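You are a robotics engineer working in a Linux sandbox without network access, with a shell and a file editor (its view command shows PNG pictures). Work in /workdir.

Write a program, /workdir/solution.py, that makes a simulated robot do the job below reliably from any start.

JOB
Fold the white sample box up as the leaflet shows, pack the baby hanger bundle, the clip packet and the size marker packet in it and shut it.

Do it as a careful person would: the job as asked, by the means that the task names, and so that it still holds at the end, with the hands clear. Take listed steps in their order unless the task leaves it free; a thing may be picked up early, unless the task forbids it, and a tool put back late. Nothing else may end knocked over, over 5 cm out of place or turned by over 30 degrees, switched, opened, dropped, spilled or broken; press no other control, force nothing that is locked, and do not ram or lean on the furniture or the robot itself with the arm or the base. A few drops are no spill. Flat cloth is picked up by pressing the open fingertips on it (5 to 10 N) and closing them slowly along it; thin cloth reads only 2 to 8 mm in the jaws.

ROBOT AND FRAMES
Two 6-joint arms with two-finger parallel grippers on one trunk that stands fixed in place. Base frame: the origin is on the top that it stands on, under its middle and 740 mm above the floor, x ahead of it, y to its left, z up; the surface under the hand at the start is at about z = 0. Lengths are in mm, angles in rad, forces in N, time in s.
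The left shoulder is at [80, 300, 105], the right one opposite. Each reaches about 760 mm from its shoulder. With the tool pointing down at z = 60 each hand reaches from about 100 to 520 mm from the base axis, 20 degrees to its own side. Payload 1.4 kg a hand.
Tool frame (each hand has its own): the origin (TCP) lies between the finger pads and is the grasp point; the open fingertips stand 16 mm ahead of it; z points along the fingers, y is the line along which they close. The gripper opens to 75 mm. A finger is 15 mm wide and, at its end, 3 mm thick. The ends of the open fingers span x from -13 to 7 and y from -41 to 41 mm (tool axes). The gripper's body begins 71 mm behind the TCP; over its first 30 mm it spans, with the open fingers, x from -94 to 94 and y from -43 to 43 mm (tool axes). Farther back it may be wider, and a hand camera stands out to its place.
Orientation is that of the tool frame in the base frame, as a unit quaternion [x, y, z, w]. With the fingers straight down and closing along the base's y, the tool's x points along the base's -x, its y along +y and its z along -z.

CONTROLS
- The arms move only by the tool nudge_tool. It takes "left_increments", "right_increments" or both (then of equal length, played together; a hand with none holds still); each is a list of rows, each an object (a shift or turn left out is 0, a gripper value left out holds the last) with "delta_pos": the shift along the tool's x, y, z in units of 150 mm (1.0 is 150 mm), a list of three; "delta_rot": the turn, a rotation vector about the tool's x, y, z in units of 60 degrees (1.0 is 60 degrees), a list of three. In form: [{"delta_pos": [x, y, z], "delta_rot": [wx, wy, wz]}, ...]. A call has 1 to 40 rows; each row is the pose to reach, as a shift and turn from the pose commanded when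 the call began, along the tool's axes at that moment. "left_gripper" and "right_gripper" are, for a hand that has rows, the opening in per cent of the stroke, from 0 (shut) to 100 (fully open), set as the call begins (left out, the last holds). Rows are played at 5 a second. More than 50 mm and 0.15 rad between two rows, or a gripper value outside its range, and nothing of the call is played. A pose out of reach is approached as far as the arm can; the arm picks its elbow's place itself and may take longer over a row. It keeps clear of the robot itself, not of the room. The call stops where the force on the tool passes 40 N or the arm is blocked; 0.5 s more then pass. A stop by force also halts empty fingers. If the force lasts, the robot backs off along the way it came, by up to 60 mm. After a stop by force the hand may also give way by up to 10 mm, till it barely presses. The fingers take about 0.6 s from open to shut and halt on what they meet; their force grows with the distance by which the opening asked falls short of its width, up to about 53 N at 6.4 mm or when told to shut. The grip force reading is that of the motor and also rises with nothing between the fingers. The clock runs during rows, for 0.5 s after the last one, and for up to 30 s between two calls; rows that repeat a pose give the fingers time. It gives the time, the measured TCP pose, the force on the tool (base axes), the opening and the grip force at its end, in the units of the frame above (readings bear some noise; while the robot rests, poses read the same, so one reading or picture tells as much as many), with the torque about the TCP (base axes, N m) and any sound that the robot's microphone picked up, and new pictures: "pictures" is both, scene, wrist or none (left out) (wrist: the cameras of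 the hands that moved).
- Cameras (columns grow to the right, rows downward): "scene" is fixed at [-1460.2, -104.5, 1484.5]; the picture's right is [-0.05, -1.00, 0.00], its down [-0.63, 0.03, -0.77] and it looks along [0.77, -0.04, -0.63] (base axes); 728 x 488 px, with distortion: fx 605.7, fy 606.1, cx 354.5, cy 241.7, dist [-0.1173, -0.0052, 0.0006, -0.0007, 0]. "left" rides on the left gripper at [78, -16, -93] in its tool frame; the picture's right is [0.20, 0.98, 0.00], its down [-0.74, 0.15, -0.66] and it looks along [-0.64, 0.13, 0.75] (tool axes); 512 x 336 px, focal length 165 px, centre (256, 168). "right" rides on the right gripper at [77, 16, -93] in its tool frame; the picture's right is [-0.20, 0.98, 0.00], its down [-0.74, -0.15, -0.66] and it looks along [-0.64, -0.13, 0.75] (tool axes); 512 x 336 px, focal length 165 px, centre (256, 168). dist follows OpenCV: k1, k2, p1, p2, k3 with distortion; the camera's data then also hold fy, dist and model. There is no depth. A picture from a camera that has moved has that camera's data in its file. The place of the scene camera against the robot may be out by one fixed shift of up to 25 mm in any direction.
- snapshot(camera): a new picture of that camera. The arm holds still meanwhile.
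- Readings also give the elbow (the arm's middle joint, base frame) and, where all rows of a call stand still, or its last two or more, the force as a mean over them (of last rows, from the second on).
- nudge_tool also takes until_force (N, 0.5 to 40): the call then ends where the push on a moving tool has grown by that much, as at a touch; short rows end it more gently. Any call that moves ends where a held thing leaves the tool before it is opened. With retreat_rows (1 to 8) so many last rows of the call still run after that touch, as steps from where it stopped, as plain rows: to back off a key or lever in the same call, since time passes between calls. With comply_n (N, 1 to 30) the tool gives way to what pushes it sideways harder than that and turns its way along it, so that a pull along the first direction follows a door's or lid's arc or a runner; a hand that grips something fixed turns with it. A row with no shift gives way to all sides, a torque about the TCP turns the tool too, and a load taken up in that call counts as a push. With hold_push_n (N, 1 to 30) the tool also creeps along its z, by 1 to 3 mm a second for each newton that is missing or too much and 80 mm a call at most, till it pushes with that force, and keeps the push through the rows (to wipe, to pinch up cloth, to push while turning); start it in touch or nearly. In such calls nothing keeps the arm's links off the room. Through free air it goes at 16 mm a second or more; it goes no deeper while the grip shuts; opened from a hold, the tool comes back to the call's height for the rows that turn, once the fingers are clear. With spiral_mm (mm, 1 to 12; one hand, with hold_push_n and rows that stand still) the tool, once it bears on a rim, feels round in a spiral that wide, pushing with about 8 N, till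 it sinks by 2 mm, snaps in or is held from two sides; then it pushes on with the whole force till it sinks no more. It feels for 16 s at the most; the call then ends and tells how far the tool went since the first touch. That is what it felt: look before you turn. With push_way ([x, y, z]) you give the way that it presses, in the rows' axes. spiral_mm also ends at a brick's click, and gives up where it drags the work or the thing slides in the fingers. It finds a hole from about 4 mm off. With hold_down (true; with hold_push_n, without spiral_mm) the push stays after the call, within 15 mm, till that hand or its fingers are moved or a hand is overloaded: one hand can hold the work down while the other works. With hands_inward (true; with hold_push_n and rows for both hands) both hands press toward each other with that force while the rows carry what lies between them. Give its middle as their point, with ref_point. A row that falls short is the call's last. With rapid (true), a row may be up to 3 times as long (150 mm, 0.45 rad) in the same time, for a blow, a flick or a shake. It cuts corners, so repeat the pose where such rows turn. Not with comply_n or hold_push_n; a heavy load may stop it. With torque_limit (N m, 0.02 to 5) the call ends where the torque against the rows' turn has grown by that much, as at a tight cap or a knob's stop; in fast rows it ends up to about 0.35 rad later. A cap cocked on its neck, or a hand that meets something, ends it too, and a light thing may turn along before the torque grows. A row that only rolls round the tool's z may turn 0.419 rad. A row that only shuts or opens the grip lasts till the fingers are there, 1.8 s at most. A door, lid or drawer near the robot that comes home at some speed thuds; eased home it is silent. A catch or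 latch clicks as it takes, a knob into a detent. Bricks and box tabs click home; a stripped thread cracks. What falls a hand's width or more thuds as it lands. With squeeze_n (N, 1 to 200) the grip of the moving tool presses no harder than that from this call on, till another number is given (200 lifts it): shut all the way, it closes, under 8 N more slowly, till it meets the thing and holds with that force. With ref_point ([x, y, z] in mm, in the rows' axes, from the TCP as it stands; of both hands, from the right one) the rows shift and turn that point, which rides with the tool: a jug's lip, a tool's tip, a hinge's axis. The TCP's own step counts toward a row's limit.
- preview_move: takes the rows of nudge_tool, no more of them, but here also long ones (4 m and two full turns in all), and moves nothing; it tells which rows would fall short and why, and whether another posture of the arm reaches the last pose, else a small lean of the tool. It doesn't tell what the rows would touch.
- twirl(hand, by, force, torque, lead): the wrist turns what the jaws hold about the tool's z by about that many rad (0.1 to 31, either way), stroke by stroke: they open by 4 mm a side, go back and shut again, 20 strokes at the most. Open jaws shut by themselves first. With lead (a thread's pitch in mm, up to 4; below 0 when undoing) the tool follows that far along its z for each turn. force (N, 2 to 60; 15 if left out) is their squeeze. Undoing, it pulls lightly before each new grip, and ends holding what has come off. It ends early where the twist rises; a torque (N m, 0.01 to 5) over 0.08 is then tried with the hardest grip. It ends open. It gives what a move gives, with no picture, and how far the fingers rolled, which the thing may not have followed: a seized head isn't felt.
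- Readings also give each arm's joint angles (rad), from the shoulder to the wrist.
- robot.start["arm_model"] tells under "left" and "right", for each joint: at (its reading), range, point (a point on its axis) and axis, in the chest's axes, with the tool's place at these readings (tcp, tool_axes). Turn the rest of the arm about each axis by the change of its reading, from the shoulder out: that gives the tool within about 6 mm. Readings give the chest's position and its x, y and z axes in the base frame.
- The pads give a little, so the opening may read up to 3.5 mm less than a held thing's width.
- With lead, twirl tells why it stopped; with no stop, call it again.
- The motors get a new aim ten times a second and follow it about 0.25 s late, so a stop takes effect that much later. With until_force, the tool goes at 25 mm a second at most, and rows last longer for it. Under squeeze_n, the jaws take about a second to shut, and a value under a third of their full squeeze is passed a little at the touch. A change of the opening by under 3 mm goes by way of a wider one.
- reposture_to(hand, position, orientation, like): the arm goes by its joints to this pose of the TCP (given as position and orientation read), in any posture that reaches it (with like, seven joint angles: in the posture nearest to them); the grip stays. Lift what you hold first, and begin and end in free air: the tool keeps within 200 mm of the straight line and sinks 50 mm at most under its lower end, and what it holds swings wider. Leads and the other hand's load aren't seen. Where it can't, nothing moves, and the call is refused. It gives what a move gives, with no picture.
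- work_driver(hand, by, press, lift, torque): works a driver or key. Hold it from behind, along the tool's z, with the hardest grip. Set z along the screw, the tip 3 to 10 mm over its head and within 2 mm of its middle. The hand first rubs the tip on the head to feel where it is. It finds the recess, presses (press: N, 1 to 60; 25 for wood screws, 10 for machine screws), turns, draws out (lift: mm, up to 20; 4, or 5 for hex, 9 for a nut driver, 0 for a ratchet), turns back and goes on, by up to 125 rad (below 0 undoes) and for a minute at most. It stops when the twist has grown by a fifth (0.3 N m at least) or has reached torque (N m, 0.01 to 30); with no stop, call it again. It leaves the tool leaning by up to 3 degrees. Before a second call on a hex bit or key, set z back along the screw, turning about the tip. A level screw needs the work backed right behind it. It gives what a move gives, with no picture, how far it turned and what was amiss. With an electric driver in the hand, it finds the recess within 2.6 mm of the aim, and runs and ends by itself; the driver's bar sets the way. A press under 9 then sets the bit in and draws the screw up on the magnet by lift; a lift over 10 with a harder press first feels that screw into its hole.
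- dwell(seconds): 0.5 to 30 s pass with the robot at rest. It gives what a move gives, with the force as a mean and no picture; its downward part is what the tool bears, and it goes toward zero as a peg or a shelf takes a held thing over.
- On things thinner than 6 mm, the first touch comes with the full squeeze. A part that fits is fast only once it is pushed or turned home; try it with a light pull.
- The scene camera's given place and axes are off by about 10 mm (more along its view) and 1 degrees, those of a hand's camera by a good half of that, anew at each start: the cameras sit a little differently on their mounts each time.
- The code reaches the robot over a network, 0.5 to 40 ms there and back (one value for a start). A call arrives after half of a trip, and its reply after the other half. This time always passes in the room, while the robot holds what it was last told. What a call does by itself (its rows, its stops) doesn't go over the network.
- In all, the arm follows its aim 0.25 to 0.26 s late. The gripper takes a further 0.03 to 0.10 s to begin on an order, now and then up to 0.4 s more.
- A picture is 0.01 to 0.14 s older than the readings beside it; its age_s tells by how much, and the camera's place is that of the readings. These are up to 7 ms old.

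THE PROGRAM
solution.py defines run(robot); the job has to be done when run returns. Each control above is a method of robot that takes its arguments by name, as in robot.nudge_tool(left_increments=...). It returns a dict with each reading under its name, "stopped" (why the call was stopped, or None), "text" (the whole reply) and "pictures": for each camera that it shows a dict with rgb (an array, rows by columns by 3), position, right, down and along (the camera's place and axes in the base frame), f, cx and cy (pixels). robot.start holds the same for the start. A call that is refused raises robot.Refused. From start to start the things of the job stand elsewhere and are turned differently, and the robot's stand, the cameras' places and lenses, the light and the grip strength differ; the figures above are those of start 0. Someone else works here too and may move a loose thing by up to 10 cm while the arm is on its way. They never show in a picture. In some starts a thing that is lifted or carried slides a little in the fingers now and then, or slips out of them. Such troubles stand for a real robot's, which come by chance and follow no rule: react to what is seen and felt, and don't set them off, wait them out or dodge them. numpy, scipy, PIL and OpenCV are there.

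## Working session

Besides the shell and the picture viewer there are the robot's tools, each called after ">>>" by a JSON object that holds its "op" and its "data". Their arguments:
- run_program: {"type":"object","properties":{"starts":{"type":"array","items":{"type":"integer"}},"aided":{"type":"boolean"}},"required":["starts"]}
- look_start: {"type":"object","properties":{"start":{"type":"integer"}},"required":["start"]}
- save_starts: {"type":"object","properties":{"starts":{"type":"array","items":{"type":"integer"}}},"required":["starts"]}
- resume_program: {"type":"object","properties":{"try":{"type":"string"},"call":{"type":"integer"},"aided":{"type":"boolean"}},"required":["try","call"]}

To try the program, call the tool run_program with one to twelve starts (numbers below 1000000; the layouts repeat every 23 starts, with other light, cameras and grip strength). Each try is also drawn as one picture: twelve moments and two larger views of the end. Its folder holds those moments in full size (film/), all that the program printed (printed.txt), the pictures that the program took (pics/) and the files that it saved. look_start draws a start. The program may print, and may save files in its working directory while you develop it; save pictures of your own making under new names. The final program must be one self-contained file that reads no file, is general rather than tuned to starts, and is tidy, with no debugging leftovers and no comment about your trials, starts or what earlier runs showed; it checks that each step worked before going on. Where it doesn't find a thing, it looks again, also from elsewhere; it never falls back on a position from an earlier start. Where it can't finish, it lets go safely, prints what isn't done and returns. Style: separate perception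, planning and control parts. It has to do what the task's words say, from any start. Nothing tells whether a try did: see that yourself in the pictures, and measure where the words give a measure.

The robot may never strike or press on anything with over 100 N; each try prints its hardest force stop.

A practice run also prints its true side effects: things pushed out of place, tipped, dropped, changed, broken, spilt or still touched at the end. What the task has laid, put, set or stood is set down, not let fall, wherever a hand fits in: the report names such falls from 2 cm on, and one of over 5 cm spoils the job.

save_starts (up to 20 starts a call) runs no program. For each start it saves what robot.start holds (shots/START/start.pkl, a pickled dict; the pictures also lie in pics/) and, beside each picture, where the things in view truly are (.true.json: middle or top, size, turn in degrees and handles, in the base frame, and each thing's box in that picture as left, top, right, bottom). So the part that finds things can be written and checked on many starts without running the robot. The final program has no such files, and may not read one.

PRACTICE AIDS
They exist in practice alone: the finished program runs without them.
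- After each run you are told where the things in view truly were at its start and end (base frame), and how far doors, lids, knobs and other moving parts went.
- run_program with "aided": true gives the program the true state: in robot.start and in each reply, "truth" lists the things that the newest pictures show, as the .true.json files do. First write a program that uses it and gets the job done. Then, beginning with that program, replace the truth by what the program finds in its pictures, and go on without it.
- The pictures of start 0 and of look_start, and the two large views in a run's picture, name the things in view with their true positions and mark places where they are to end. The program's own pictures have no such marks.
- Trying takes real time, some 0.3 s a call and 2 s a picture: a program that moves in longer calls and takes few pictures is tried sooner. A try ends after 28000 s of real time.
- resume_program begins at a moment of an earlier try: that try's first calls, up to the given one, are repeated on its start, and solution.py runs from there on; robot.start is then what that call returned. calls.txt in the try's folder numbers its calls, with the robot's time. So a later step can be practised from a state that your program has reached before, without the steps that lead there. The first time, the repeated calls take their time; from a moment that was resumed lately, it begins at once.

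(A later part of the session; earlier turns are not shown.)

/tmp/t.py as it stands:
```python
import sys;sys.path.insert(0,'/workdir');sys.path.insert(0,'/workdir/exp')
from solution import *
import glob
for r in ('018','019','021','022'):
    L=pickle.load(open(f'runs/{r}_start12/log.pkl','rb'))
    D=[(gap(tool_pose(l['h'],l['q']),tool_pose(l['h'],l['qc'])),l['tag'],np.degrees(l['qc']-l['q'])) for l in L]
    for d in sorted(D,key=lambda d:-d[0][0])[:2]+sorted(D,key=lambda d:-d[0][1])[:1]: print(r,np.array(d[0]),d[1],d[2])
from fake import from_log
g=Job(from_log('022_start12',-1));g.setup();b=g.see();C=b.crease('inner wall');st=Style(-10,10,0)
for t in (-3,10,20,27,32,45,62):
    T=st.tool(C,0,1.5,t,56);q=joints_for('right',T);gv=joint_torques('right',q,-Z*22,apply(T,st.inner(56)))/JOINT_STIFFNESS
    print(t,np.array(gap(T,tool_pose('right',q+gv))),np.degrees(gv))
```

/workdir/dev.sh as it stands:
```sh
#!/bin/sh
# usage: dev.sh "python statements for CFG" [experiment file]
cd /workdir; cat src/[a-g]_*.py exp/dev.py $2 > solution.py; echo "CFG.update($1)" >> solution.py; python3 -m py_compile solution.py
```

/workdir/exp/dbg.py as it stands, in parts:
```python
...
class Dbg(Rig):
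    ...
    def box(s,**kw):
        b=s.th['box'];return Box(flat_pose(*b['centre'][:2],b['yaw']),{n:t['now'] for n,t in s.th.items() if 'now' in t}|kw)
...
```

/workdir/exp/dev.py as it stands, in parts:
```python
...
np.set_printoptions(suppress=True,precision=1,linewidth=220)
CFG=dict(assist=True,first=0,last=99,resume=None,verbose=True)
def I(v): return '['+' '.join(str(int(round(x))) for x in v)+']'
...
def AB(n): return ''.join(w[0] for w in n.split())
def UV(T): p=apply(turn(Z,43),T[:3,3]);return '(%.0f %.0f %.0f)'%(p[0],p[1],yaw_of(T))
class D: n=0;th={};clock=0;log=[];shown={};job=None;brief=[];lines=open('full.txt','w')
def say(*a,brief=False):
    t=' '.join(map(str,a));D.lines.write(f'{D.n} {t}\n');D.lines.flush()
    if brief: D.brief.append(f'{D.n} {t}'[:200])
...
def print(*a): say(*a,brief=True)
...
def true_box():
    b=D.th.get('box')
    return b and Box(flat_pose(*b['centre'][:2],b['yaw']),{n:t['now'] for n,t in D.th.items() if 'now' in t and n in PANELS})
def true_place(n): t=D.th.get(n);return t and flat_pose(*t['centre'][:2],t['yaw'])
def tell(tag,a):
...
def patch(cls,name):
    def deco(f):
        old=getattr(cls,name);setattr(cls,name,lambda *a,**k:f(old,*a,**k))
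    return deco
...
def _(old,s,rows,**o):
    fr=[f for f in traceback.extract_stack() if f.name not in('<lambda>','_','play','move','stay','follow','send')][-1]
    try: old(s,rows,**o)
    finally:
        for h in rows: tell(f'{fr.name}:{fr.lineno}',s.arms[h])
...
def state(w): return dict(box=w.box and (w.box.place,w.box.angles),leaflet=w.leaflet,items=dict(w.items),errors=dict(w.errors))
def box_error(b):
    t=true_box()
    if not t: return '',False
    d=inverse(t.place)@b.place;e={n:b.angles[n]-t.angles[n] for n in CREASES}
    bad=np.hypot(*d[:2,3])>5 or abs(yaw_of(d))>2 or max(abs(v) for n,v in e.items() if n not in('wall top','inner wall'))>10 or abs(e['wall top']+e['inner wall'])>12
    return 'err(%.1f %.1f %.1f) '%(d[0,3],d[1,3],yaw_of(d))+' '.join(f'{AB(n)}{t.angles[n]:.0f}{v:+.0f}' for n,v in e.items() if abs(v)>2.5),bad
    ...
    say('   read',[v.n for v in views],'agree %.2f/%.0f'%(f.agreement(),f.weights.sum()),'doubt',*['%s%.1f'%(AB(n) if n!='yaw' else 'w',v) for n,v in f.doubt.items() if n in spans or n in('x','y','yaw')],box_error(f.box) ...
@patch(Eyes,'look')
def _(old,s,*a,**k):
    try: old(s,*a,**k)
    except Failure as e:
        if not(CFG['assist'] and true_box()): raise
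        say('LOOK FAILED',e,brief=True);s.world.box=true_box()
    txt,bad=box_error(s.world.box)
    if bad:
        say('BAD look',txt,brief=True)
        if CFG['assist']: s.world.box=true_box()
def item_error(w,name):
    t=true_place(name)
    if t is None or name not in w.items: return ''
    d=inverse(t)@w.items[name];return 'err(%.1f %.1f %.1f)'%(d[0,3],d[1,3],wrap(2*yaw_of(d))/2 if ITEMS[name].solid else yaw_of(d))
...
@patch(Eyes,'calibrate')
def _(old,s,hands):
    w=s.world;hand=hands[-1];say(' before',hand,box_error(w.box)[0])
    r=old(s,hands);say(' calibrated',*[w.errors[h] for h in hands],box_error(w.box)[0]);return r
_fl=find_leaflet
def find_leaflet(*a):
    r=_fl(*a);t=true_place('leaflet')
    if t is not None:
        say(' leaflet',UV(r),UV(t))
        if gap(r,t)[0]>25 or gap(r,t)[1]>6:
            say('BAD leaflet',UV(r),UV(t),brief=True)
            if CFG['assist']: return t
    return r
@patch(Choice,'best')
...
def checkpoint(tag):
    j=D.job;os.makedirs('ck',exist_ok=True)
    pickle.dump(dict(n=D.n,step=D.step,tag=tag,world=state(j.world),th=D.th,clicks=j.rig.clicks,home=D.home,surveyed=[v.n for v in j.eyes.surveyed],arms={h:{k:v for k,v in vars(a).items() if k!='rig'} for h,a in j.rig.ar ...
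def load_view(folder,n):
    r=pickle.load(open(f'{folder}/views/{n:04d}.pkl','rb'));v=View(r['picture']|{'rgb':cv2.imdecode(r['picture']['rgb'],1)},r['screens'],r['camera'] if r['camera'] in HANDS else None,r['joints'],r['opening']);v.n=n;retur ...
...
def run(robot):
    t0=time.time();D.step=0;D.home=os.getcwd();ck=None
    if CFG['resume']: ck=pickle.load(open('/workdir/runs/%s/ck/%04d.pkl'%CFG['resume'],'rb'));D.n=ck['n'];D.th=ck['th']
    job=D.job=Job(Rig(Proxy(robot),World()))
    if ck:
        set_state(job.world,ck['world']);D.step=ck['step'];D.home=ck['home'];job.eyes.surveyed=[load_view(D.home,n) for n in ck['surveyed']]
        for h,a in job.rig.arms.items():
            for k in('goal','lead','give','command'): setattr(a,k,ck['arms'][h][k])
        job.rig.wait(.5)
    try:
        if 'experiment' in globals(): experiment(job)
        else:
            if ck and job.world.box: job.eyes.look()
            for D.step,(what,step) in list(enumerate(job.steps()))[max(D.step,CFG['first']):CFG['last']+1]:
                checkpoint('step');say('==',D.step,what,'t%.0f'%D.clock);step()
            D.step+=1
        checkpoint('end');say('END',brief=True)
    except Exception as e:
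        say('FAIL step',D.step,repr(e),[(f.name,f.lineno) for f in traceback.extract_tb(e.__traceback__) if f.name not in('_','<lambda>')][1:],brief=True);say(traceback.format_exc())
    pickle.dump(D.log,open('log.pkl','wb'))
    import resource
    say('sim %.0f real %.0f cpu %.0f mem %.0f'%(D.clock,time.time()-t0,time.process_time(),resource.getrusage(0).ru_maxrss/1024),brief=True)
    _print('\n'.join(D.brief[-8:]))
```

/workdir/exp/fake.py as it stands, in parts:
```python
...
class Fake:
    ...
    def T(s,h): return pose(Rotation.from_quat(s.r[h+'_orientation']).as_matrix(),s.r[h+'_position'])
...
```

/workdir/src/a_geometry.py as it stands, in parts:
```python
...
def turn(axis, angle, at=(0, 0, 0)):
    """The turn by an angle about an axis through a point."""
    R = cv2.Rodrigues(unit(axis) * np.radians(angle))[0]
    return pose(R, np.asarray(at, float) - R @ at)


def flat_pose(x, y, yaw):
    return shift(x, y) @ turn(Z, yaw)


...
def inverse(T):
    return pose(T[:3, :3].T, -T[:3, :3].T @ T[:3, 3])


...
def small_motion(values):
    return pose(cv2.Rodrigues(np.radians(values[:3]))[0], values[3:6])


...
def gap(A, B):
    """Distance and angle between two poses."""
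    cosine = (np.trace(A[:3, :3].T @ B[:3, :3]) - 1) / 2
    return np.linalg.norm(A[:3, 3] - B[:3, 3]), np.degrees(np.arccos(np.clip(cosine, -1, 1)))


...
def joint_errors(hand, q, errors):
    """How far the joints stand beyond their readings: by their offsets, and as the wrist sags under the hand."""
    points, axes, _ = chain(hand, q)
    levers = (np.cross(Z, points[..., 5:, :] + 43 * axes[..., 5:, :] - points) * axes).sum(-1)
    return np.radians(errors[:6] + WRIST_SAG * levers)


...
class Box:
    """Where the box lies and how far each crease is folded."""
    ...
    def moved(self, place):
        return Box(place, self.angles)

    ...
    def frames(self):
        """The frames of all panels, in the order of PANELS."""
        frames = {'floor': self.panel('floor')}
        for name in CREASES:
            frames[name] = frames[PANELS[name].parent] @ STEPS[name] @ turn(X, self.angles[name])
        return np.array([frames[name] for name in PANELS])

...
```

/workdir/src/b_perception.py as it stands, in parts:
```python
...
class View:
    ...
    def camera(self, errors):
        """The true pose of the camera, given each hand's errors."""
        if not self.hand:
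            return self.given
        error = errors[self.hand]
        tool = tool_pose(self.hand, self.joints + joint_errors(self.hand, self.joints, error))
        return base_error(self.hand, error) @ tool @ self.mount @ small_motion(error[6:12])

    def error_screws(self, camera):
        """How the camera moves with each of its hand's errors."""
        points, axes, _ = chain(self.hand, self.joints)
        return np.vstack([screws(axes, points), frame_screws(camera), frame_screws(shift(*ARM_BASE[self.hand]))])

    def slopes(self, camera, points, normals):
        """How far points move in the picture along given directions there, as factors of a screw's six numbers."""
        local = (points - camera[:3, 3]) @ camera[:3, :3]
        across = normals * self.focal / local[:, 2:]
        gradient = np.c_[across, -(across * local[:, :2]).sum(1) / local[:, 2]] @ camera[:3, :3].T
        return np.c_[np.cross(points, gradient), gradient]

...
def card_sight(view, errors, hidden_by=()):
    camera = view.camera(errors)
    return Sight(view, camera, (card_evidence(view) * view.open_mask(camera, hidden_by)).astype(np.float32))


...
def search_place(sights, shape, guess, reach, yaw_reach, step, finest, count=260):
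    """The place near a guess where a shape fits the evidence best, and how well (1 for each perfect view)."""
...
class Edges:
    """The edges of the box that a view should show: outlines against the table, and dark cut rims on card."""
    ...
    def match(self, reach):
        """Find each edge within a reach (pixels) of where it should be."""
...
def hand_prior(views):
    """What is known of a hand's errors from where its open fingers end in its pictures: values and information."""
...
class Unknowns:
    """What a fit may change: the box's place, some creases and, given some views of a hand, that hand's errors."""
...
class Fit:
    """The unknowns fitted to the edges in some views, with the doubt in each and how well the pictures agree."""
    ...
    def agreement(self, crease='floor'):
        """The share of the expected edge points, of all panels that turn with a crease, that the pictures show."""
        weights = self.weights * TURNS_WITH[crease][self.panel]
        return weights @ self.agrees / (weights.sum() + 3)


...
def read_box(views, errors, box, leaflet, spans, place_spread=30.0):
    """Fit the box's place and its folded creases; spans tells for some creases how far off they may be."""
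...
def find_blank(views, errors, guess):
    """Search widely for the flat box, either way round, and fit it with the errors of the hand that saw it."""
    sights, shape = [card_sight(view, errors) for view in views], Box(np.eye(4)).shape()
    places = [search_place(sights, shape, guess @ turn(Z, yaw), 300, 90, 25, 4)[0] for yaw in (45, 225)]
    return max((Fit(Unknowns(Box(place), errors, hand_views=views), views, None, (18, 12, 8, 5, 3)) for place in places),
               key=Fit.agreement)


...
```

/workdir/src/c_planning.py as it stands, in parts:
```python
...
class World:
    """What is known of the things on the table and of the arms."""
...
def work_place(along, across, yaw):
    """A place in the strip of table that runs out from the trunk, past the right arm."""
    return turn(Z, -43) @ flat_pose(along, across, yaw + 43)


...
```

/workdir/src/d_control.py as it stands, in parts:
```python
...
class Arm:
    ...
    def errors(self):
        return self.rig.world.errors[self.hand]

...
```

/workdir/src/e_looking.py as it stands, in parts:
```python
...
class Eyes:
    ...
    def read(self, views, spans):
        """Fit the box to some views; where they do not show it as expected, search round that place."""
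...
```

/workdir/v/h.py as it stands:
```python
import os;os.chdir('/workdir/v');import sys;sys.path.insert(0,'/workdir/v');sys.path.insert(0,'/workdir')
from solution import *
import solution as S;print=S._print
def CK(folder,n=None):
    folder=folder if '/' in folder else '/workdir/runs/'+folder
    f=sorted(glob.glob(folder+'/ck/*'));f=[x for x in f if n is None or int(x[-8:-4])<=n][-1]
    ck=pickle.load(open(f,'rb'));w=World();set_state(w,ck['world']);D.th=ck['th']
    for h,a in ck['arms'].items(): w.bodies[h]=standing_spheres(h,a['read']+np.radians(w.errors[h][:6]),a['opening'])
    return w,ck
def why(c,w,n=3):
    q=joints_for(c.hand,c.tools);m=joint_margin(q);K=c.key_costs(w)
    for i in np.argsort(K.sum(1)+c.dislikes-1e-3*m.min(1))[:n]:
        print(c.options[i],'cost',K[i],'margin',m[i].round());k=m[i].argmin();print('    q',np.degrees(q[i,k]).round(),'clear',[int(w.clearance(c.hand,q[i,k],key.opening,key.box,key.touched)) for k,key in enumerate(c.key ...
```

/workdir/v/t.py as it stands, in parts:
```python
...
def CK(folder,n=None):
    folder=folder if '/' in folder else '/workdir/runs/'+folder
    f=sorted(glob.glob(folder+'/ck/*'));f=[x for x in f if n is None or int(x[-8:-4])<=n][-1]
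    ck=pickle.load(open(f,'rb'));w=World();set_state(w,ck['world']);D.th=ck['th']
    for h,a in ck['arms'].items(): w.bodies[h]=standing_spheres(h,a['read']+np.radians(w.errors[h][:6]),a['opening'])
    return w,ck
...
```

```bash
cd /workdir; python3 - <<'EOF'
p='/workdir/exp/dev.py';s=open(p).read()
s=s.replace("CFG=dict(assist=True,first=0,last=99,resume=None,verbose=True)","CFG=dict(first=0,last=99,resume=None)")
s=s.replace("class D: n=0;","class D: G=np.eye(4);n=0;")
s=s.replace("return b and Box(flat_pose(*b['centre'][:2],b['yaw']),","return b and Box(D.G@flat_pose(*b['centre'][:2],b['yaw']),")
s=s.replace("return t and flat_pose(*t['centre'][:2],t['yaw'])","return t and D.G@flat_pose(*t['centre'][:2],t['yaw'])")
a=s.index("@patch(Eyes,'look')");b=s.index("def item_error")
s=s[:a]+'''@patch(Eyes,'look')
def _(old,s,*a,**k):
    old(s,*a,**k);txt,bad=box_error(s.world.box)
    if bad: say('BAD look',txt,brief=True)
@patch(Eyes,'glance')
def _(old,s,hand):
    D.log.append(dict(kind='glance',views=[D.n+1],spans={},world=state(s.world),th=D.th));old(s,hand)
'''+s[b:]
a=s.index("def _(old,s,hands):");b=s.index("_fl=find_leaflet")
s=s[:a]+'''def _(old,s,hand):
    w=s.world;r=old(s,hand);say(' calibrated',hand,w.errors[hand],box_error(w.box)[0])
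    if hand=='right' and true_box(): D.G=w.box.place@inverse(true_box().place)
'''+s[b:]
s=s.replace("            if CFG['assist']: return t\n","")
s=s.replace("clicks=j.rig.clicks,","clicks=j.rig.clicks,G=D.G,")
s=s.replace("D.step=ck['step'];","D.step=ck['step'];D.G=ck['G'];")
s=s.replace("for k in('goal','lead','give','command')","for k in('goal','lead','give','command','trim')")
s=s.replace("not in('<lambda>','_','play','move','stay','follow','send')","not in('<lambda>','_','play','move','stay','follow','send','nudge')")
open(p,'w').write(s)
p='/workdir/v/h.py';s=open(p).read()
s=s.replace("a['read']+np.radians(w.errors[h][:6])","a['read']+joint_errors(h,a['read'],w.errors[h])").replace("D.th=ck['th']","D.th=ck['th'];D.G=ck['G']")
open(p,'w').write(s)
EOF
./dev.sh "last=3"; export OPENBLAS_NUM_THREADS=1
cat v/h.py - > v/ev.py <<'EOF'
import sys
def calib(folder):
    log=pickle.load(open(folder+'/log.pkl','rb'));ns=sorted(int(f[-8:-4]) for f in glob.glob(folder+'/views/*'))
    first=[r for r in log if r['kind']=='spot'][0];views=[load_view(folder,n) for n in first['views']];D.th=first['th'];D.G=np.eye(4)
    w=World();w.leaflet=first['world']['leaflet'];R=[v for v in views if v.hand=='right'];L=[v for v in views if v.hand=='left']
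    t=time.process_time();f=find_blank(R[:4],w.errors,work_place(480,-80,0));print('blank',f.agreement().round(2),box_error(f.box)[0],time.process_time()-t);w.box,w.errors=f.box,f.errors
    for vs,sp in ((R,30),(L,.3)):
        for re in ((18,10,4),(12,6,3,2,2)):
            f=Fit(Unknowns(w.box,w.errors,(),sp,vs),vs,w.leaflet,re);w.box,w.errors=f.box,f.errors
        print(vs[0].hand,len(vs),f.agreement().round(2),w.errors[vs[0].hand],box_error(w.box)[0],time.process_time()-t)
    D.G=w.box.place@inverse(true_box().place)
    return w,log
EOF
cat v/ev.py - > v/t.py <<'EOF'
for k in ('2','8'):
    folder='/workdir/runs/057_start'+k;w,log=calib(folder);seen=0
    for r in log:
        if r['kind']=='read' and len(r['views'])in(2,3) and r['spans']:
            D.th=r['th'];t=time.process_time();vs=[load_view(folder,n) for n in r['views']];box=Box(*r['world']['box']);box=box.moved(true_box().place@flat_pose(3,-3,1))
            spans={n:v for n,v in r['spans'].items() if n!='wall top'}
            f=read_box(vs,w.errors,box,w.leaflet,spans)
            print(r['views'][-1],len(vs),'ag %.2f'%f.agreement(),*['%s%.1f'%(AB(n) if n!='yaw' else 'w',v) for n,v in f.doubt.items() if n in spans or n in('x','y','yaw')],box_error(f.box)[0],'%.1f'%(time.process_time()-t))
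EOF
python3 - < v/t.py
```

```text
blank 0.98 err(0.2 -3.7 0.3)  6.184014884
right 14 0.98 [  0.    0.2   0.1  -0.8  -1.    2.    0.6  -0.4  -0.1  -3.7  -4.1 -12.3   0.   -0.7   0.    0.    0.    0.6] err(-0.7 -3.8 0.0)  7.296800428000001
left 11 0.93 [-0.4  0.4 -0.1 -3.5  0.4  0.5 -0.4 -0.3 -0.1  0.8  4.7 -0.5  0.2 -0.5 -0.  -7.2  2.6 -0.1] err(-0.7 -3.9 0.0)  8.26549514
113 2 ag 0.87 x0.7 y0.8 w0.1 ls0.9 err(1.7 -1.0 -0.3)  0.2
115 3 ag 0.89 x0.5 y0.6 w0.1 ls0.6 err(1.2 -0.6 -0.4)  0.3
128 2 ag 0.94 x0.6 y0.8 w0.1 ls0.6 err(-0.1 3.3 0.3)  0.3
141 2 ag 0.97 x0.6 y0.7 w0.1 ls0.6 err(0.4 2.2 -0.2)  0.2
155 2 ag 0.68 x0.9 y0.9 w0.1 ls1.9 err(0.3 -0.9 -0.3) ls37+10 0.2
157 3 ag 0.75 x0.6 y0.7 w0.1 ls1.6 err(0.4 -0.9 -0.1) ls37+10 0.3
174 2 ag 0.74 x0.9 y1.0 w0.1 ls1.0 err(1.7 3.0 -0.6) lbe-1-3 0.3
176 3 ag 0.78 x0.6 y0.7 w0.1 ls0.6 err(0.6 3.4 -0.4) ls63+3 lbe-1-3 0.5
194 2 ag 0.96 x0.6 y0.8 w0.1 rs0.5 err(0.7 -0.1 -1.1) ls63-3 0.3
208 2 ag 0.75 x0.8 y0.9 w0.1 rs1.6 err(0.4 0.6 -0.3) lfe0-5 rs34+8 0.3
210 3 ag 0.88 x0.6 y0.6 w0.1 rs0.9 err(-0.8 -0.2 -0.2)  0.4
224 2 ag 0.73 x0.6 y1.1 w0.1 rs0.3 err(-1.2 1.3 -1.1)  0.3
226 3 ag 0.77 x0.5 y0.8 w0.1 rs0.3 err(-0.3 1.2 -0.9) lfe0-3 0.4
242 2 ag 0.89 x0.7 y0.9 w0.1 ls0.6 err(1.0 0.8 -0.6) lfe-13+13 rs67-4 0.2
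244 3 ag 0.85 x0.5 y0.7 w0.1 ls0.3 err(0.6 0.5 -0.2) rs67+3 rfe0-3 0.3
260 2 ag 0.83 x0.6 y1.0 w0.1 rs0.2 err(-0.5 1.1 -1.2) rfe-15+12 rbe-16+16 0.2
262 3 ag 0.83 x0.5 y0.7 w0.1 rs0.2 err(0.2 0.6 -1.1) rfe-15+6 0.4
291 2 ag 0.62 x0.6 y0.9 w0.1 iw1.6 err(-3.3 0.1 -0.2) iw27+17 rfe-15-6 0.2
293 3 ag 0.61 x0.5 y0.8 w0.1 iw1.4 err(-2.5 0.0 -0.1) iw27+17 rfe-15-3 0.3
310 2 ag 0.88 x0.6 y0.8 w0.1 iw1.1 err(0.1 -0.9 -0.3) iw60+3 0.2
312 3 ag 0.91 x0.5 y0.7 w0.1 iw0.8 err(-0.2 0.5 -0.5) lfe-13-4 0.4
328 2 ag 0.89 x0.8 y0.8 w0.1 iw0.8 err(-1.3 0.9 -0.1) iw60+4 0.2
330 3 ag 0.88 x0.6 y0.7 w0.1 iw0.8 err(-0.7 1.1 -0.3) iw60+3 0.3
337 2 ag 0.87 x0.6 y0.7 w0.1 lfe0.6 rfe1.1 err(-1.5 0.9 -0.3) llw0+5 rs87+3 0.2
339 3 ag 0.85 x0.5 y0.6 w0.1 lfe0.6 rfe0.5 err(-0.9 0.8 -0.5)  0.4
357 2 ag 0.84 x0.6 y1.0 w0.1 rfe0.7 err(-0.3 -0.8 -0.0) rfe40-41 0.3
359 3 ag 0.89 x0.5 y0.8 w0.1 rfe0.9 err(-0.1 0.2 -0.0)  0.4
370 2 ag 0.80 x0.7 y1.0 w0.1 rfe1.1 err(-1.4 1.1 -0.5) wt1+8 iw60-7 ls84+3 0.3
372 3 ag 0.85 x0.6 y0.7 w0.1 rfe0.9 err(-0.8 -0.8 -0.1) wt1+7 iw60-5 rfe40+3 0.3
388 2 ag 0.81 x0.7 y0.8 w0.1 rfe0.8 err(-1.0 2.7 -0.5) wt1+8 iw60-8 0.3
390 3 ag 0.83 x0.5 y0.7 w0.1 rfe0.7 err(0.0 1.5 -0.3) wt1+7 iw60-8 0.3
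405 2 ag 0.78 x0.6 y0.8 w0.1 lfe1.4 err(0.5 0.7 -0.2) wt1+6 iw60-6 0.2
407 3 ag 0.82 x0.5 y0.7 w0.1 lfe0.9 err(0.5 1.5 -0.1) wt1+6 iw60-6 0.3
423 2 ag 0.75 x0.7 y1.4 w0.1 lfe1.5 err(-0.2 -0.7 0.4) wt1+11 iw59-5 lfe84+3 rs88+4 rlw0-5 rfe84+3 0.2
425 3 ag 0.74 x0.5 y0.7 w0.1 lfe0.9 err(-0.3 0.3 0.4) wt1+11 iw59-7 rlw0-5 0.3
445 2 ag 0.78 x0.7 y1.0 w0.1 fw1.0 iw2.2 err(0.3 1.1 -0.5) wt1+13 iw60-12 llw0+8 lfe84+3 rbe-15+6 0.3
447 3 ag 0.73 x0.5 y0.7 w0.1 fw0.9 iw2.1 err(0.0 1.1 -0.4) wt1+13 iw60-14 0.5
468 2 ag 0.84 x0.7 y0.9 w0.2 fw1.1 iw2.3 err(-1.7 1.4 -0.7) wt2+6 iw61-4 rfe88-5 0.3
470 3 ag 0.86 x0.5 y0.6 w0.1 fw0.9 iw2.0 err(-1.2 1.3 -0.4) wt2+6 iw61-3 lfe86+3 rfe88+3 0.5
491 2 ag 0.78 x0.7 y0.7 w0.1 fw0.7 err(-0.8 0.8 0.1) wt1+7 iw68-5 lfe86-3 0.3
493 3 ag 0.72 x0.5 y0.6 w0.1 fw0.7 err(-0.0 0.3 0.2) wt1+7 iw68-6 0.5
518 2 ag 0.79 x0.6 y0.7 w0.1 fw0.7 err(0.5 0.4 0.1) wt1+8 iw72-15 rlw0+6 0.3
520 3 ag 0.77 x0.5 y0.5 w0.1 fw0.6 err(0.6 0.2 0.1) wt1+8 iw72-8 rlw0+7 0.4
546 2 ag 0.82 x0.7 y0.8 w0.1 fw0.8 err(-1.1 1.3 0.1) wt5+7 iw76-4 ls87+3 lfe86-5 rlw0+4 0.3
548 3 ag 0.80 x0.5 y0.7 w0.1 fw0.8 err(-0.7 -0.5 -0.1) wt5+7 iw76-8 0.4
573 2 ag 0.83 x0.7 y1.0 w0.1 fw1.0 err(-0.6 -1.9 -0.2) wt5+7 iw76-9 rfe88+4 0.3
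575 3 ag 0.73 x0.5 y0.6 w0.1 fw0.6 err(-1.5 0.4 -0.2) wt5+7 iw76-12 lfe86-4 rfe88+3 0.4
blank 0.24 err(26.1 -51.3 1.4)  7.533165116999999
right 20 0.97 [-0.   0.1  0.3  0.9  3.7  0.3  0.5 -0.5  0.4  6.1 -3.8 -7.  -0.1 -0.7 -0.   0.1 -0.1 -0.7] err(1.1 8.4 0.8)  9.416504852
left 11 0.97 [ 1.8  0.5  0.2  2.9 -1.8 -3.9 -0.   0.1 -0.2 -1.5 -0.7 -1.7  0.5 -0.8  0.  -5.7  8.9 -1.9] err(1.1 8.4 0.8)  10.278333786999998
79 2 ag 0.83 x0.9 y0.7 w0.1 ls1.2 err(-1.6 0.8 0.2)  0.3
86 2 ag 0.81 x0.9 y0.7 w0.1 ls1.3 err(-2.0 0.7 0.3) ls0-3 0.2
88 3 ag 0.91 x0.6 y0.6 w0.1 ls1.0 err(-1.4 0.0 0.2)  0.4
106 2 ag 0.81 x0.6 y0.8 w0.1 ls1.3 err(1.3 -1.1 0.0)  0.2
108 3 ag 0.88 x0.5 y0.6 w0.1 ls0.8 err(0.6 -0.5 0.3)  0.5
126 2 ag 0.72 x0.9 y0.9 w0.1 ls1.6 err(1.1 1.0 0.9) ls38+3 0.3
128 3 ag 0.73 x0.6 y0.7 w0.1 ls1.6 err(1.4 -0.3 0.6)  0.4
143 2 ag 0.96 x0.8 y0.7 w0.1 ls1.0 err(0.8 1.2 0.9)  0.3
158 2 ag 0.77 x0.9 y1.0 w0.1 rs1.5 err(-0.1 -2.3 0.7) lfe0-7 rs31+10 0.3
160 3 ag 0.86 x0.6 y0.7 w0.1 rs1.4 err(-0.6 -2.2 0.8) lfe0-7 rs31+9 0.6
176 2 ag 0.77 x1.1 y0.9 w0.1 rs1.6 err(0.3 1.1 0.3) lfe0-5 rs36+10 0.3
178 3 ag 0.91 x0.6 y0.7 w0.1 rs0.8 err(-0.7 1.0 0.4) rs36+5 0.4
196 2 ag 0.78 x0.8 y1.0 w0.1 rs1.2 err(-2.5 0.6 0.7) lfe0-3 rs38+4 0.3
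198 3 ag 0.84 x0.7 y0.6 w0.1 rs1.2 err(-2.0 0.3 0.6) ls63+4 lfe0-4 rs38+5 0.4
207 2 ag 0.98 x0.7 y1.0 w0.1 rs0.6 err(-0.7 -1.5 0.2) ls63-5 0.3
209 3 ag 0.99 x0.6 y0.7 w0.1 rs0.5 err(-0.4 -1.5 0.1) lfe0-4 0.4
225 2 ag 0.87 x0.7 y1.1 w0.1 rs0.6 err(-1.8 0.4 0.4) rs39+3 rlw0-3 0.3
227 3 ag 0.88 x0.6 y0.8 w0.1 rs0.5 err(-1.5 1.9 0.4) ls63+4 lfe0+3 rs39+3 rlw0-3 0.4
245 2 ag 0.86 x0.7 y1.0 w0.1 rs0.6 err(-1.7 -1.0 0.4) lfe0-3 rs48+3 0.3
247 3 ag 0.92 x0.5 y0.7 w0.1 rs0.4 err(-0.9 -0.1 0.5) lfe0-3 rs48+3 0.5
275 2 ag 0.92 x0.7 y1.1 w0.1 ls0.4 err(0.3 1.6 -0.4) llw0-6 lbe-11+17 rs47+3 rfe0-5 0.2
277 3 ag 0.79 x0.5 y0.7 w0.1 ls0.3 err(-0.6 2.4 -0.2) llw0-6 lbe-11+15 rfe0-3 0.3
288 2 ag 0.97 x0.8 y0.8 w0.1 rs0.7 err(0.5 0.8 0.3)  0.3
290 3 ag 0.98 x0.6 y0.6 w0.1 rs0.4 err(0.4 -0.3 0.0)  0.4
305 2 ag 0.97 x0.7 y1.0 w0.1 rs0.4 err(-0.0 0.0 0.2)  0.3
307 3 ag 0.94 x0.6 y0.7 w0.1 rs0.4 err(0.3 0.3 0.5)  0.4
321 2 ag 0.97 x0.6 y0.8 w0.1 rs0.3 err(-0.9 -1.2 -0.1) ls85-4 0.2
335 2 ag 0.84 x0.7 y0.8 w0.1 iw1.7 err(2.1 -3.1 0.7)  0.2
337 3 ag 0.88 x0.5 y0.6 w0.1 iw0.9 err(1.6 -2.5 0.7)  0.3
356 2 ag 0.83 x0.7 y0.7 w0.1 iw1.9 err(1.7 -1.2 1.2) ls84-3 lfe-10-3 rlw0+10 0.3
358 3 ag 0.79 x0.5 y0.6 w0.1 iw1.0 err(1.2 -1.7 1.2) iw7-4 0.4
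380 2 ag 0.50 x0.7 y0.9 w0.2 iw2.6 err(-0.6 -2.2 0.2) fw-0+5 iw35+13 rs86-4 rlw0+8 rfe-15-4 0.2
382 3 ag 0.68 x0.6 y0.7 w0.1 iw1.3 err(-0.8 -1.7 0.3) rlw0+8 rfe-15-3 0.4
393 2 ag 0.76 x0.7 y0.7 w0.1 iw0.7 err(-0.1 -1.5 0.3) iw35+3 0.2
395 3 ag 0.83 x0.5 y0.6 w0.1 iw0.7 err(-0.0 -0.8 0.1)  0.4
413 2 ag 0.66 x0.9 y0.9 w0.2 iw1.3 err(-4.5 -0.8 1.5) iw33+7 rs86-3 rfe-15-4 0.2
415 3 ag 0.68 x0.6 y0.6 w0.1 iw1.1 err(-0.3 -0.8 -0.2) iw33+7 rfe-15-3 0.3
433 2 ag 0.65 x0.7 y0.9 w0.1 iw1.2 err(-1.1 -1.6 1.0) iw49+6 lbe-10-5 0.2
435 3 ag 0.80 x0.5 y0.7 w0.1 iw1.0 err(-1.9 -1.2 0.8) iw49+5 0.3
442 2 ag 0.91 x0.8 y0.7 w0.1 lfe0.6 rfe0.8 err(-0.8 0.1 -0.2) wt-0+3 llw1+6 0.2
444 3 ag 0.93 x0.6 y0.6 w0.1 lfe0.6 rfe0.4 err(-1.1 0.7 0.0) wt-0+4 0.3
458 2 ag 0.86 x0.6 y1.1 w0.2 rfe1.0 err(-0.8 -2.1 0.2) wt-0+3 iw48+4 llw1-3 lfe-10-7 rlw0-5 0.2
460 3 ag 0.85 x0.5 y0.6 w0.1 rfe0.8 err(-1.0 -1.0 0.3) wt-0+3 iw48+3 llw1-3 lfe-10-5 rlw0-3 0.3
467 2 ag 0.92 x0.6 y0.8 w0.1 rfe0.9 err(-0.5 1.7 0.2)  0.4
469 3 ag 0.89 x0.5 y0.6 w0.1 rfe0.8 err(-0.4 2.2 0.3)  0.5
478 2 ag 0.81 x0.7 y0.8 w0.1 rfe1.9 err(-1.2 3.4 0.7) rbe-15-4 0.3
480 3 ag 0.79 x0.5 y0.7 w0.1 rfe1.2 err(-0.1 1.2 0.1) iw48-3 0.5
489 2 ag 0.88 x0.7 y0.8 w0.1 rfe1.0 err(-1.4 2.7 -0.2) iw48-3 rfe33-3 0.4
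491 3 ag 0.83 x0.5 y0.7 w0.1 rfe0.6 err(-0.1 1.7 0.2) iw48-6 rfe33-3 0.5
507 2 ag 0.92 x0.7 y0.7 w0.1 rfe0.8 err(0.6 0.6 0.3) t0-3 0.2
509 3 ag 0.87 x0.5 y0.6 w0.1 rfe0.7 err(0.8 0.7 0.3) t0-3 0.4
522 2 ag 0.65 x0.6 y0.9 w0.1 lfe0.9 err(-0.8 -0.6 0.7) lfe53-56 rfe78+5 0.4
524 3 ag 0.74 x0.5 y0.6 w0.1 lfe0.7 err(-0.4 -0.1 0.6) rfe78+5 0.3
540 2 ag 0.94 x0.7 y0.8 w0.1 lfe1.1 err(-2.3 -0.5 0.7) iw48+3 rfe78+3 0.2
542 3 ag 0.88 x0.5 y0.6 w0.1 lfe1.0 err(-1.3 -0.4 0.7)  0.3
559 2 ag 0.71 x0.8 y1.5 w0.1 fw0.9 iw2.3 err(0.8 2.0 0.1)  0.3
561 3 ag 0.81 x0.6 y0.8 w0.1 fw0.6 iw1.0 err(-0.2 -0.4 0.3) lbe-10+3 0.5
585 2 ag 0.74 x0.7 y0.8 w0.1 fw1.1 iw1.7 err(-1.0 2.7 0.8) fw19+5 iw56-6 lbe-10+3 0.4
587 3 ag 0.83 x0.6 y0.7 w0.1 fw0.7 iw1.1 err(-0.2 1.5 0.7) fw19+3 lbe-10+3 0.5
608 2 ag 0.67 x0.6 y0.8 w0.1 fw1.2 iw2.1 err(1.8 2.4 1.1) fw44-5 wt1+7 lbe-10+6 0.4
610 3 ag 0.65 x0.5 y0.6 w0.1 fw0.9 iw1.9 err(0.1 0.6 0.9) fw44-3 wt1+7 iw57-3 lbe-10+4 0.5
642 2 ag 0.77 x0.8 y0.8 w0.1 fw1.0 err(0.2 -0.3 0.4) fw51+5 iw57-5 0.3
644 3 ag 0.72 x0.7 y0.6 w0.1 fw0.8 err(0.4 0.6 0.5) fw51+4 iw57-3 0.4
```

```bash
cd /workdir; export OPENBLAS_NUM_THREADS=1
cat >> v/h.py <<'EOF'
def overlay(v,w,boxes,scale=2,names=None):
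    im=cv2.resize(v.rgb[...,::-1].copy(),None,fx=scale,fy=scale,interpolation=cv2.INTER_CUBIC);C=v.camera(w.errors)
    for b,col in zip(boxes,((0,0,255),(0,255,0),(255,0,0))):
        e=Edges(v,C,b.frames(),w.leaflet)
        for p,o in zip(e.pixels,e.outline): cv2.circle(im,tuple(((p+.5)*scale).astype(int)),2 if o else 1,col,-1)
    cv2.putText(im,str(v.n),(5,20),0,.7,(0,255,255),2);return im
def sheet(ims,name='/workdir/v/o.png',cols=2):
    ims=ims+[np.zeros_like(ims[0])]*(-len(ims)%cols);cv2.imwrite(name,np.vstack([np.hstack(ims[i:i+cols]) for i in range(0,len(ims),cols)]))
EOF
python3 - <<'EOF'
s=open('/workdir/v/ev.py').read();s=s[s.index('import sys\ndef calib'):];open('/workdir/v/ev.py','w').write(s)
EOF
cat v/h.py v/ev.py - > v/t.py <<'EOF'
folder='/workdir/runs/057_start2';w,log=calib(folder);ims=[]
for r in log:
    if r['kind']=='read' and r['views'][-1] in (155,291):
        D.th=r['th'];vs=[load_view(folder,n) for n in r['views']];box=Box(*r['world']['box']);box=box.moved(true_box().place@flat_pose(3,-3,1))
        spans={n:v for n,v in r['spans'].items() if n!='wall top'}
        f=read_box(vs,w.errors,box,w.leaflet,spans);print({n:box.angles[n] for n in spans},box_error(f.box))
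        ims+=[overlay(v,w,[f.box,true_box()],1.5) for v in vs]
sheet(ims)
EOF
python3 - < v/t.py
```

```text
blank 0.98 err(0.2 -3.7 0.3)  7.148493087
right 14 0.98 [  0.    0.2   0.1  -0.8  -1.    2.    0.6  -0.4  -0.1  -3.7  -4.1 -12.3   0.   -0.7   0.    0.    0.    0.6] err(-0.7 -3.8 0.0)  8.419322852
left 11 0.93 [-0.4  0.4 -0.1 -3.5  0.4  0.5 -0.4 -0.3 -0.1  0.8  4.7 -0.5  0.2 -0.5 -0.  -7.2  2.6 -0.1] err(-0.7 -3.9 0.0)  9.165192642000001
{'left side': 32} ('err(0.3 -0.9 -0.3) ls37+10', np.True_)
{'inner wall': 32} ('err(-3.3 0.1 -0.2) iw27+17 rfe-15-6', np.True_)
```

View /workdir/v/o.png

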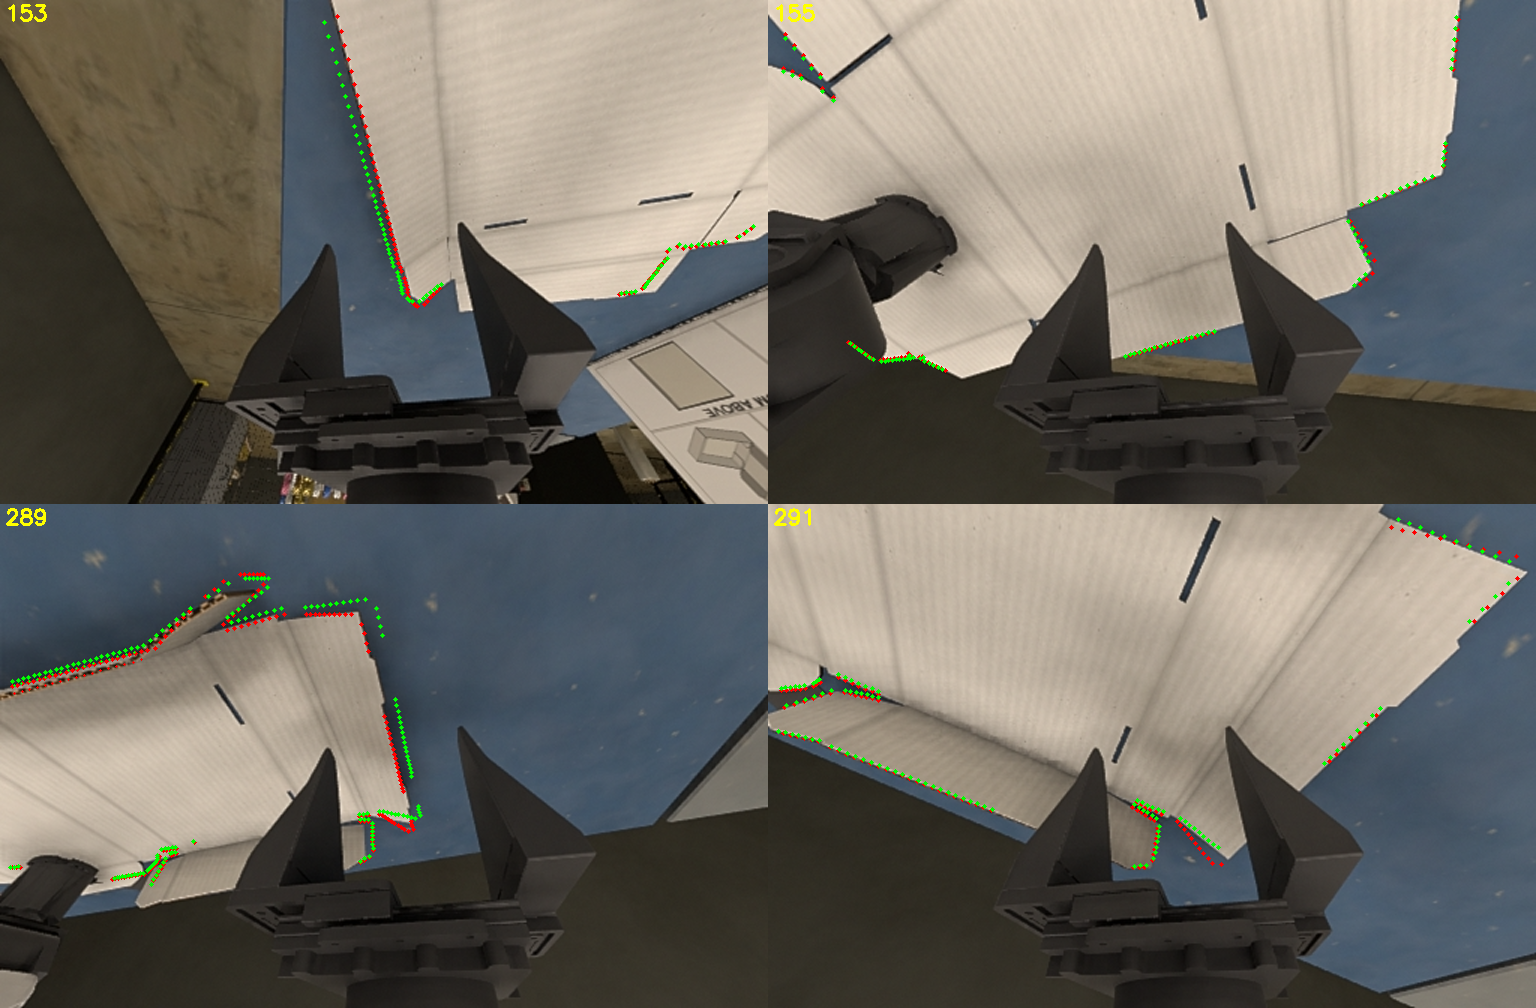

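```bash
cd /workdir; export OPENBLAS_NUM_THREADS=1
cat v/h.py v/ev.py - > v/t.py <<'EOF'
folder='/workdir/runs/057_start2';w,log=calib(folder)
m0=load_view(folder,155).mount
for r in log:
    if r['kind']=='read' and len(r['views'])==1 and r['views'][0]<460:
        n=r['views'][0];v=load_view(folder,n);D.th=r['th'];d=inverse(m0)@v.mount;pic=pickle.load(open(f'{folder}/views/{n:04d}.pkl','rb'))['picture']
        C=v.camera(w.errors);fr=true_box().frames();x=np.zeros(6)
        for reach in (14,9,5,3):
            c=C@small_motion(x);e=Edges(v,c,fr,w.leaflet).match(reach)
            q=v.error_screws(c)[:6];J=-e.slopes@q.T;W=e.found*e.weights/(1+(e.misses/reach*2)**2)
            s=np.linalg.solve(J.T@(J*W[:,None])+np.diag([4,4,4,.3,.3,.3]),J.T@(W*e.misses));break
        print(n,'L' if r['spans'] else 'g','moved %.1f mm %.2f deg'%gap(m0,v.mount),'age',pic.get('age_s'),'dq',s)
EOF
python3 - < v/t.py | tail -42
```

```text
108 g moved 1.8 mm 0.17 deg age 0.078 dq [-0.4  0.1  0.3 -0.5  0.2 -0.6]
111 L moved 2.2 mm 0.12 deg age 0.088 dq [-0.2  0.2  0.2 -0.8  0.  -0.2]
117 g moved 2.2 mm 0.18 deg age 0.101 dq [-0.4  0.  -0.2  0.4  0.3  0.1]
126 L moved 1.9 mm 0.16 deg age 0.097 dq [-0.2  0.   0.1 -0.6  0.4 -0.4]
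130 g moved 1.8 mm 0.09 deg age 0.097 dq [-0.2  0.2  0.1 -0.5  0.4 -0.8]
139 L moved 1.8 mm 0.10 deg age 0.099 dq [-0.1  0.1 -0.1 -0.5  0.1 -0.6]
143 g moved 2.0 mm 0.07 deg age 0.107 dq [-0.   0.3  0.2 -0.9  0.6 -1.4]
153 L moved 2.1 mm 0.41 deg age 0.106 dq [-0.  -0.1 -0.3 -0.3 -1.3  0.4]
163 g moved 2.0 mm 0.08 deg age 0.1 dq [-0.6 -0.  -0.2  0.3  0.4 -0.3]
172 L moved 1.9 mm 0.16 deg age 0.075 dq [-0.4  0.  -0.2 -0.1  0.4 -0.9]
182 g moved 1.8 mm 0.08 deg age 0.086 dq [-0.1 -0.3  0.2  0.2  0.3 -0.7]
192 L moved 2.0 mm 0.25 deg age 0.084 dq [ 0.1  0.   0.2 -0.4 -0.3 -0.6]
196 g moved 2.0 mm 0.10 deg age 0.093 dq [ 0.   0.1  0.   0.2 -0.1 -0.4]
206 L moved 2.4 mm 0.45 deg age 0.097 dq [-0.1 -0.1  0.1 -1.1  0.8 -0.4]
212 g moved 2.0 mm 0.19 deg age 0.081 dq [-0.1 -0.1 -0.1  0.2  0.   0.4]
222 L moved 1.9 mm 0.39 deg age 0.098 dq [ 0.  -0.6  0.2 -0.7  1.1 -1.2]
232 g moved 2.3 mm 0.14 deg age 0.088 dq [-0.5 -0.4  0.7 -0.3  0.4 -0.6]
240 L moved 2.3 mm 0.11 deg age 0.08 dq [-0.2 -0.  -0.1 -0.2  0.  -0.3]
250 g moved 1.7 mm 0.15 deg age 0.084 dq [ 0.1 -1.2 -0.4  0.7  1.1 -0.6]
258 L moved 2.5 mm 0.19 deg age 0.09 dq [-0.2 -0.2  0.  -0.5  0.6 -0.9]
268 g moved 2.1 mm 0.24 deg age 0.086 dq [ 0.1  0.  -0.8  0.8 -0.4 -0.2]
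274 g moved 1.5 mm 0.15 deg age 0.088 dq [ 0.1 -0.2 -0.2 -0.1 -0.3 -0. ]
278 g moved 0.7 mm 0.15 deg age 0.089 dq [ 0.2  0.2 -0.1 -0.4 -0.3 -0.1]
289 L moved 0.8 mm 0.34 deg age 0.098 dq [ 0.7  0.8 -1.2 -1.1 -1.   0.5]
299 g moved 0.7 mm 0.22 deg age 0.104 dq [ 0.3  0.4 -0.3 -0.4 -0.   0. ]
308 L moved 0.7 mm 0.04 deg age 0.084 dq [ 0.4  1.1 -1.1  0.5 -0.4 -0.1]
318 g moved 2.8 mm 0.20 deg age 0.104 dq [-0.5  0.1 -0.5  0.1  0.7 -0.6]
326 L moved 2.4 mm 0.18 deg age 0.089 dq [-0.2  0.1 -0.7  0.6 -0.6  0.2]
335 L moved 2.2 mm 0.46 deg age 0.089 dq [-0.8 -0.2 -0.2 -0.1  0.7 -1.4]
348 g moved 1.3 mm 0.08 deg age 0.103 dq [ 0.1  0.1 -0.2  0.   0.1 -1. ]
355 L moved 1.4 mm 0.33 deg age 0.077 dq [ 0.1 -0.1  0.4 -1.1 -0.3  0.1]
365 g moved 3.1 mm 0.10 deg age 0.085 dq [-0.2  0.2 -0.5  0.  -0.1  0.4]
368 L moved 3.1 mm 0.06 deg age 0.107 dq [ 0.2  0.1 -0.3 -0.4 -0.1  0.3]
378 g moved 3.0 mm 0.18 deg age 0.092 dq [-0.5  0.2 -0.1 -0.1  0.3 -0.1]
386 L moved 2.6 mm 0.18 deg age 0.091 dq [-0.1  0.6 -0.1 -0.7 -0.  -0.1]
396 g moved 1.7 mm 0.20 deg age 0.076 dq [-0.1  0.   0.4 -0.4  0.5 -0.3]
403 L moved 2.3 mm 0.09 deg age 0.085 dq [ 0.2  0.2  0.  -0.7 -0.1  0.3]
413 g moved 1.0 mm 0.06 deg age 0.091 dq [ 0.3  0.1 -0.2  0.  -0.2 -0.4]
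421 L moved 0.5 mm 0.23 deg age 0.088 dq [-0.1  0.5  0.  -0.9  0.2 -0. ]
431 g moved 2.2 mm 0.08 deg age 0.083 dq [-0.  -0.  -0.1 -0.2  0.1  0.3]
443 L moved 2.5 mm 0.12 deg age 0.084 dq [ 0.2  0.1 -0.2 -1.  -0.1  0.1]
453 g moved 2.6 mm 0.18 deg age 0.093 dq [-0.4 -0.3  0.2 -0.4  0.4 -0.1]
```

```bash
cd /workdir; export OPENBLAS_NUM_THREADS=1; head -12 runs/057_start8/full.txt | cut -c1-120
cat v/h.py v/ev.py - > v/t.py <<'EOF'
folder='/workdir/runs/057_start8'
log=pickle.load(open(folder+'/log.pkl','rb'));first=[r for r in log if r['kind']=='spot'][0];views=[load_view(folder,n) for n in first['views']];D.th=first['th']
w=World();R=[v for v in views if v.hand=='right'][:4];print([v.n for v in R])
sights, shape = [card_sight(view, w.errors) for view in R], Box(np.eye(4)).shape()
bs=[]
for yaw in (45,225):
    p,s=search_place(sights, shape, work_place(480,-80,0) @ turn(Z, yaw), 300, 90, 25, 4);print(UV(p),s,UV(true_box().place));bs.append(Box(p))
    f=Fit(Unknowns(Box(p), w.errors, hand_views=R), R, None, (18, 12, 8, 5, 3));print(f.agreement(),UV(f.box.place),f.errors['right'])
print(hand_prior(R)[0])
sheet([overlay(v,w,[bs[0],true_box()],1) for v in R])
EOF
python3 - < v/t.py
```

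```text
1 == 0 find the box and the things t1
3   r:travel:1605 tip[82 102 124] e[-2 -1 0]0d F[4 -3 2] g75.3 (473 -87 28)
5   r:travel:1605 tip[-48 -46 123] e[-4 0 -1]1d F[0 0 1] g75.3 
7   r:travel:1605 tip[-223 -65 124] e[-5 2 0]2d F[0 0 0] g75.3 
9   r:travel:1605 tip[-296 -35 125] e[-4 2 1]2d F[-1 -1 1] g75.3 
11   r:travel:1605 tip[-123 -69 123] e[-3 1 -1]1d F[0 -2 1] g75.3 
13   r:travel:1605 tip[46 33 122] e[-1 1 -2]1d F[-1 0 -2] g75.3 
15   r:travel:1605 tip[95 156 123] e[0 0 -1]1d F[3 -2 1] g75.3 
17   r:travel:1605 tip[-3 -17 122] e[-4 0 -2]1d F[1 1 1] g75.3 
19   r:travel:1605 tip[-170 -71 123] e[-6 2 -1]1d F[0 -1 -1] g75.3 
21   l:travel:1605 tip[363 635 124] e[-1 1 0]1d F[3 -2 1] g75.0 
23   l:travel:1605 tip[254 500 122] e[-3 5 -2]2d F[2 -4 2] g75.0 
[2, 4, 6, 8]
(548 -82 30) 0.9169746338613505 (473 -87 28)
0.2447480934137127 (530 -79 29) [-0.  -0.2 -0.1 -3.5  0.4 -0.   0.4  0.1  0.3  5.  -4.  -7.  -0.  -0.6 -0.   0.6 -0.8 -0.2]
(419 -77 -166) 0.45757200057737535 (473 -87 28)
0.12715099072916933 (401 -50 -168) [-0.1 -0.3 -0.2  0.5 -0.9  6.8 -0.1 -0.1  0.4  5.6 -5.  -7.6 -0.2 -0.8 -0.  -0.4 -1.7  1.1]
[ 0.   0.   0.   0.   0.   0.   0.2  0.2  0.3  5.  -4.4 -7.3  0.  -0.7  0.   0.   0.   0. ]
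```

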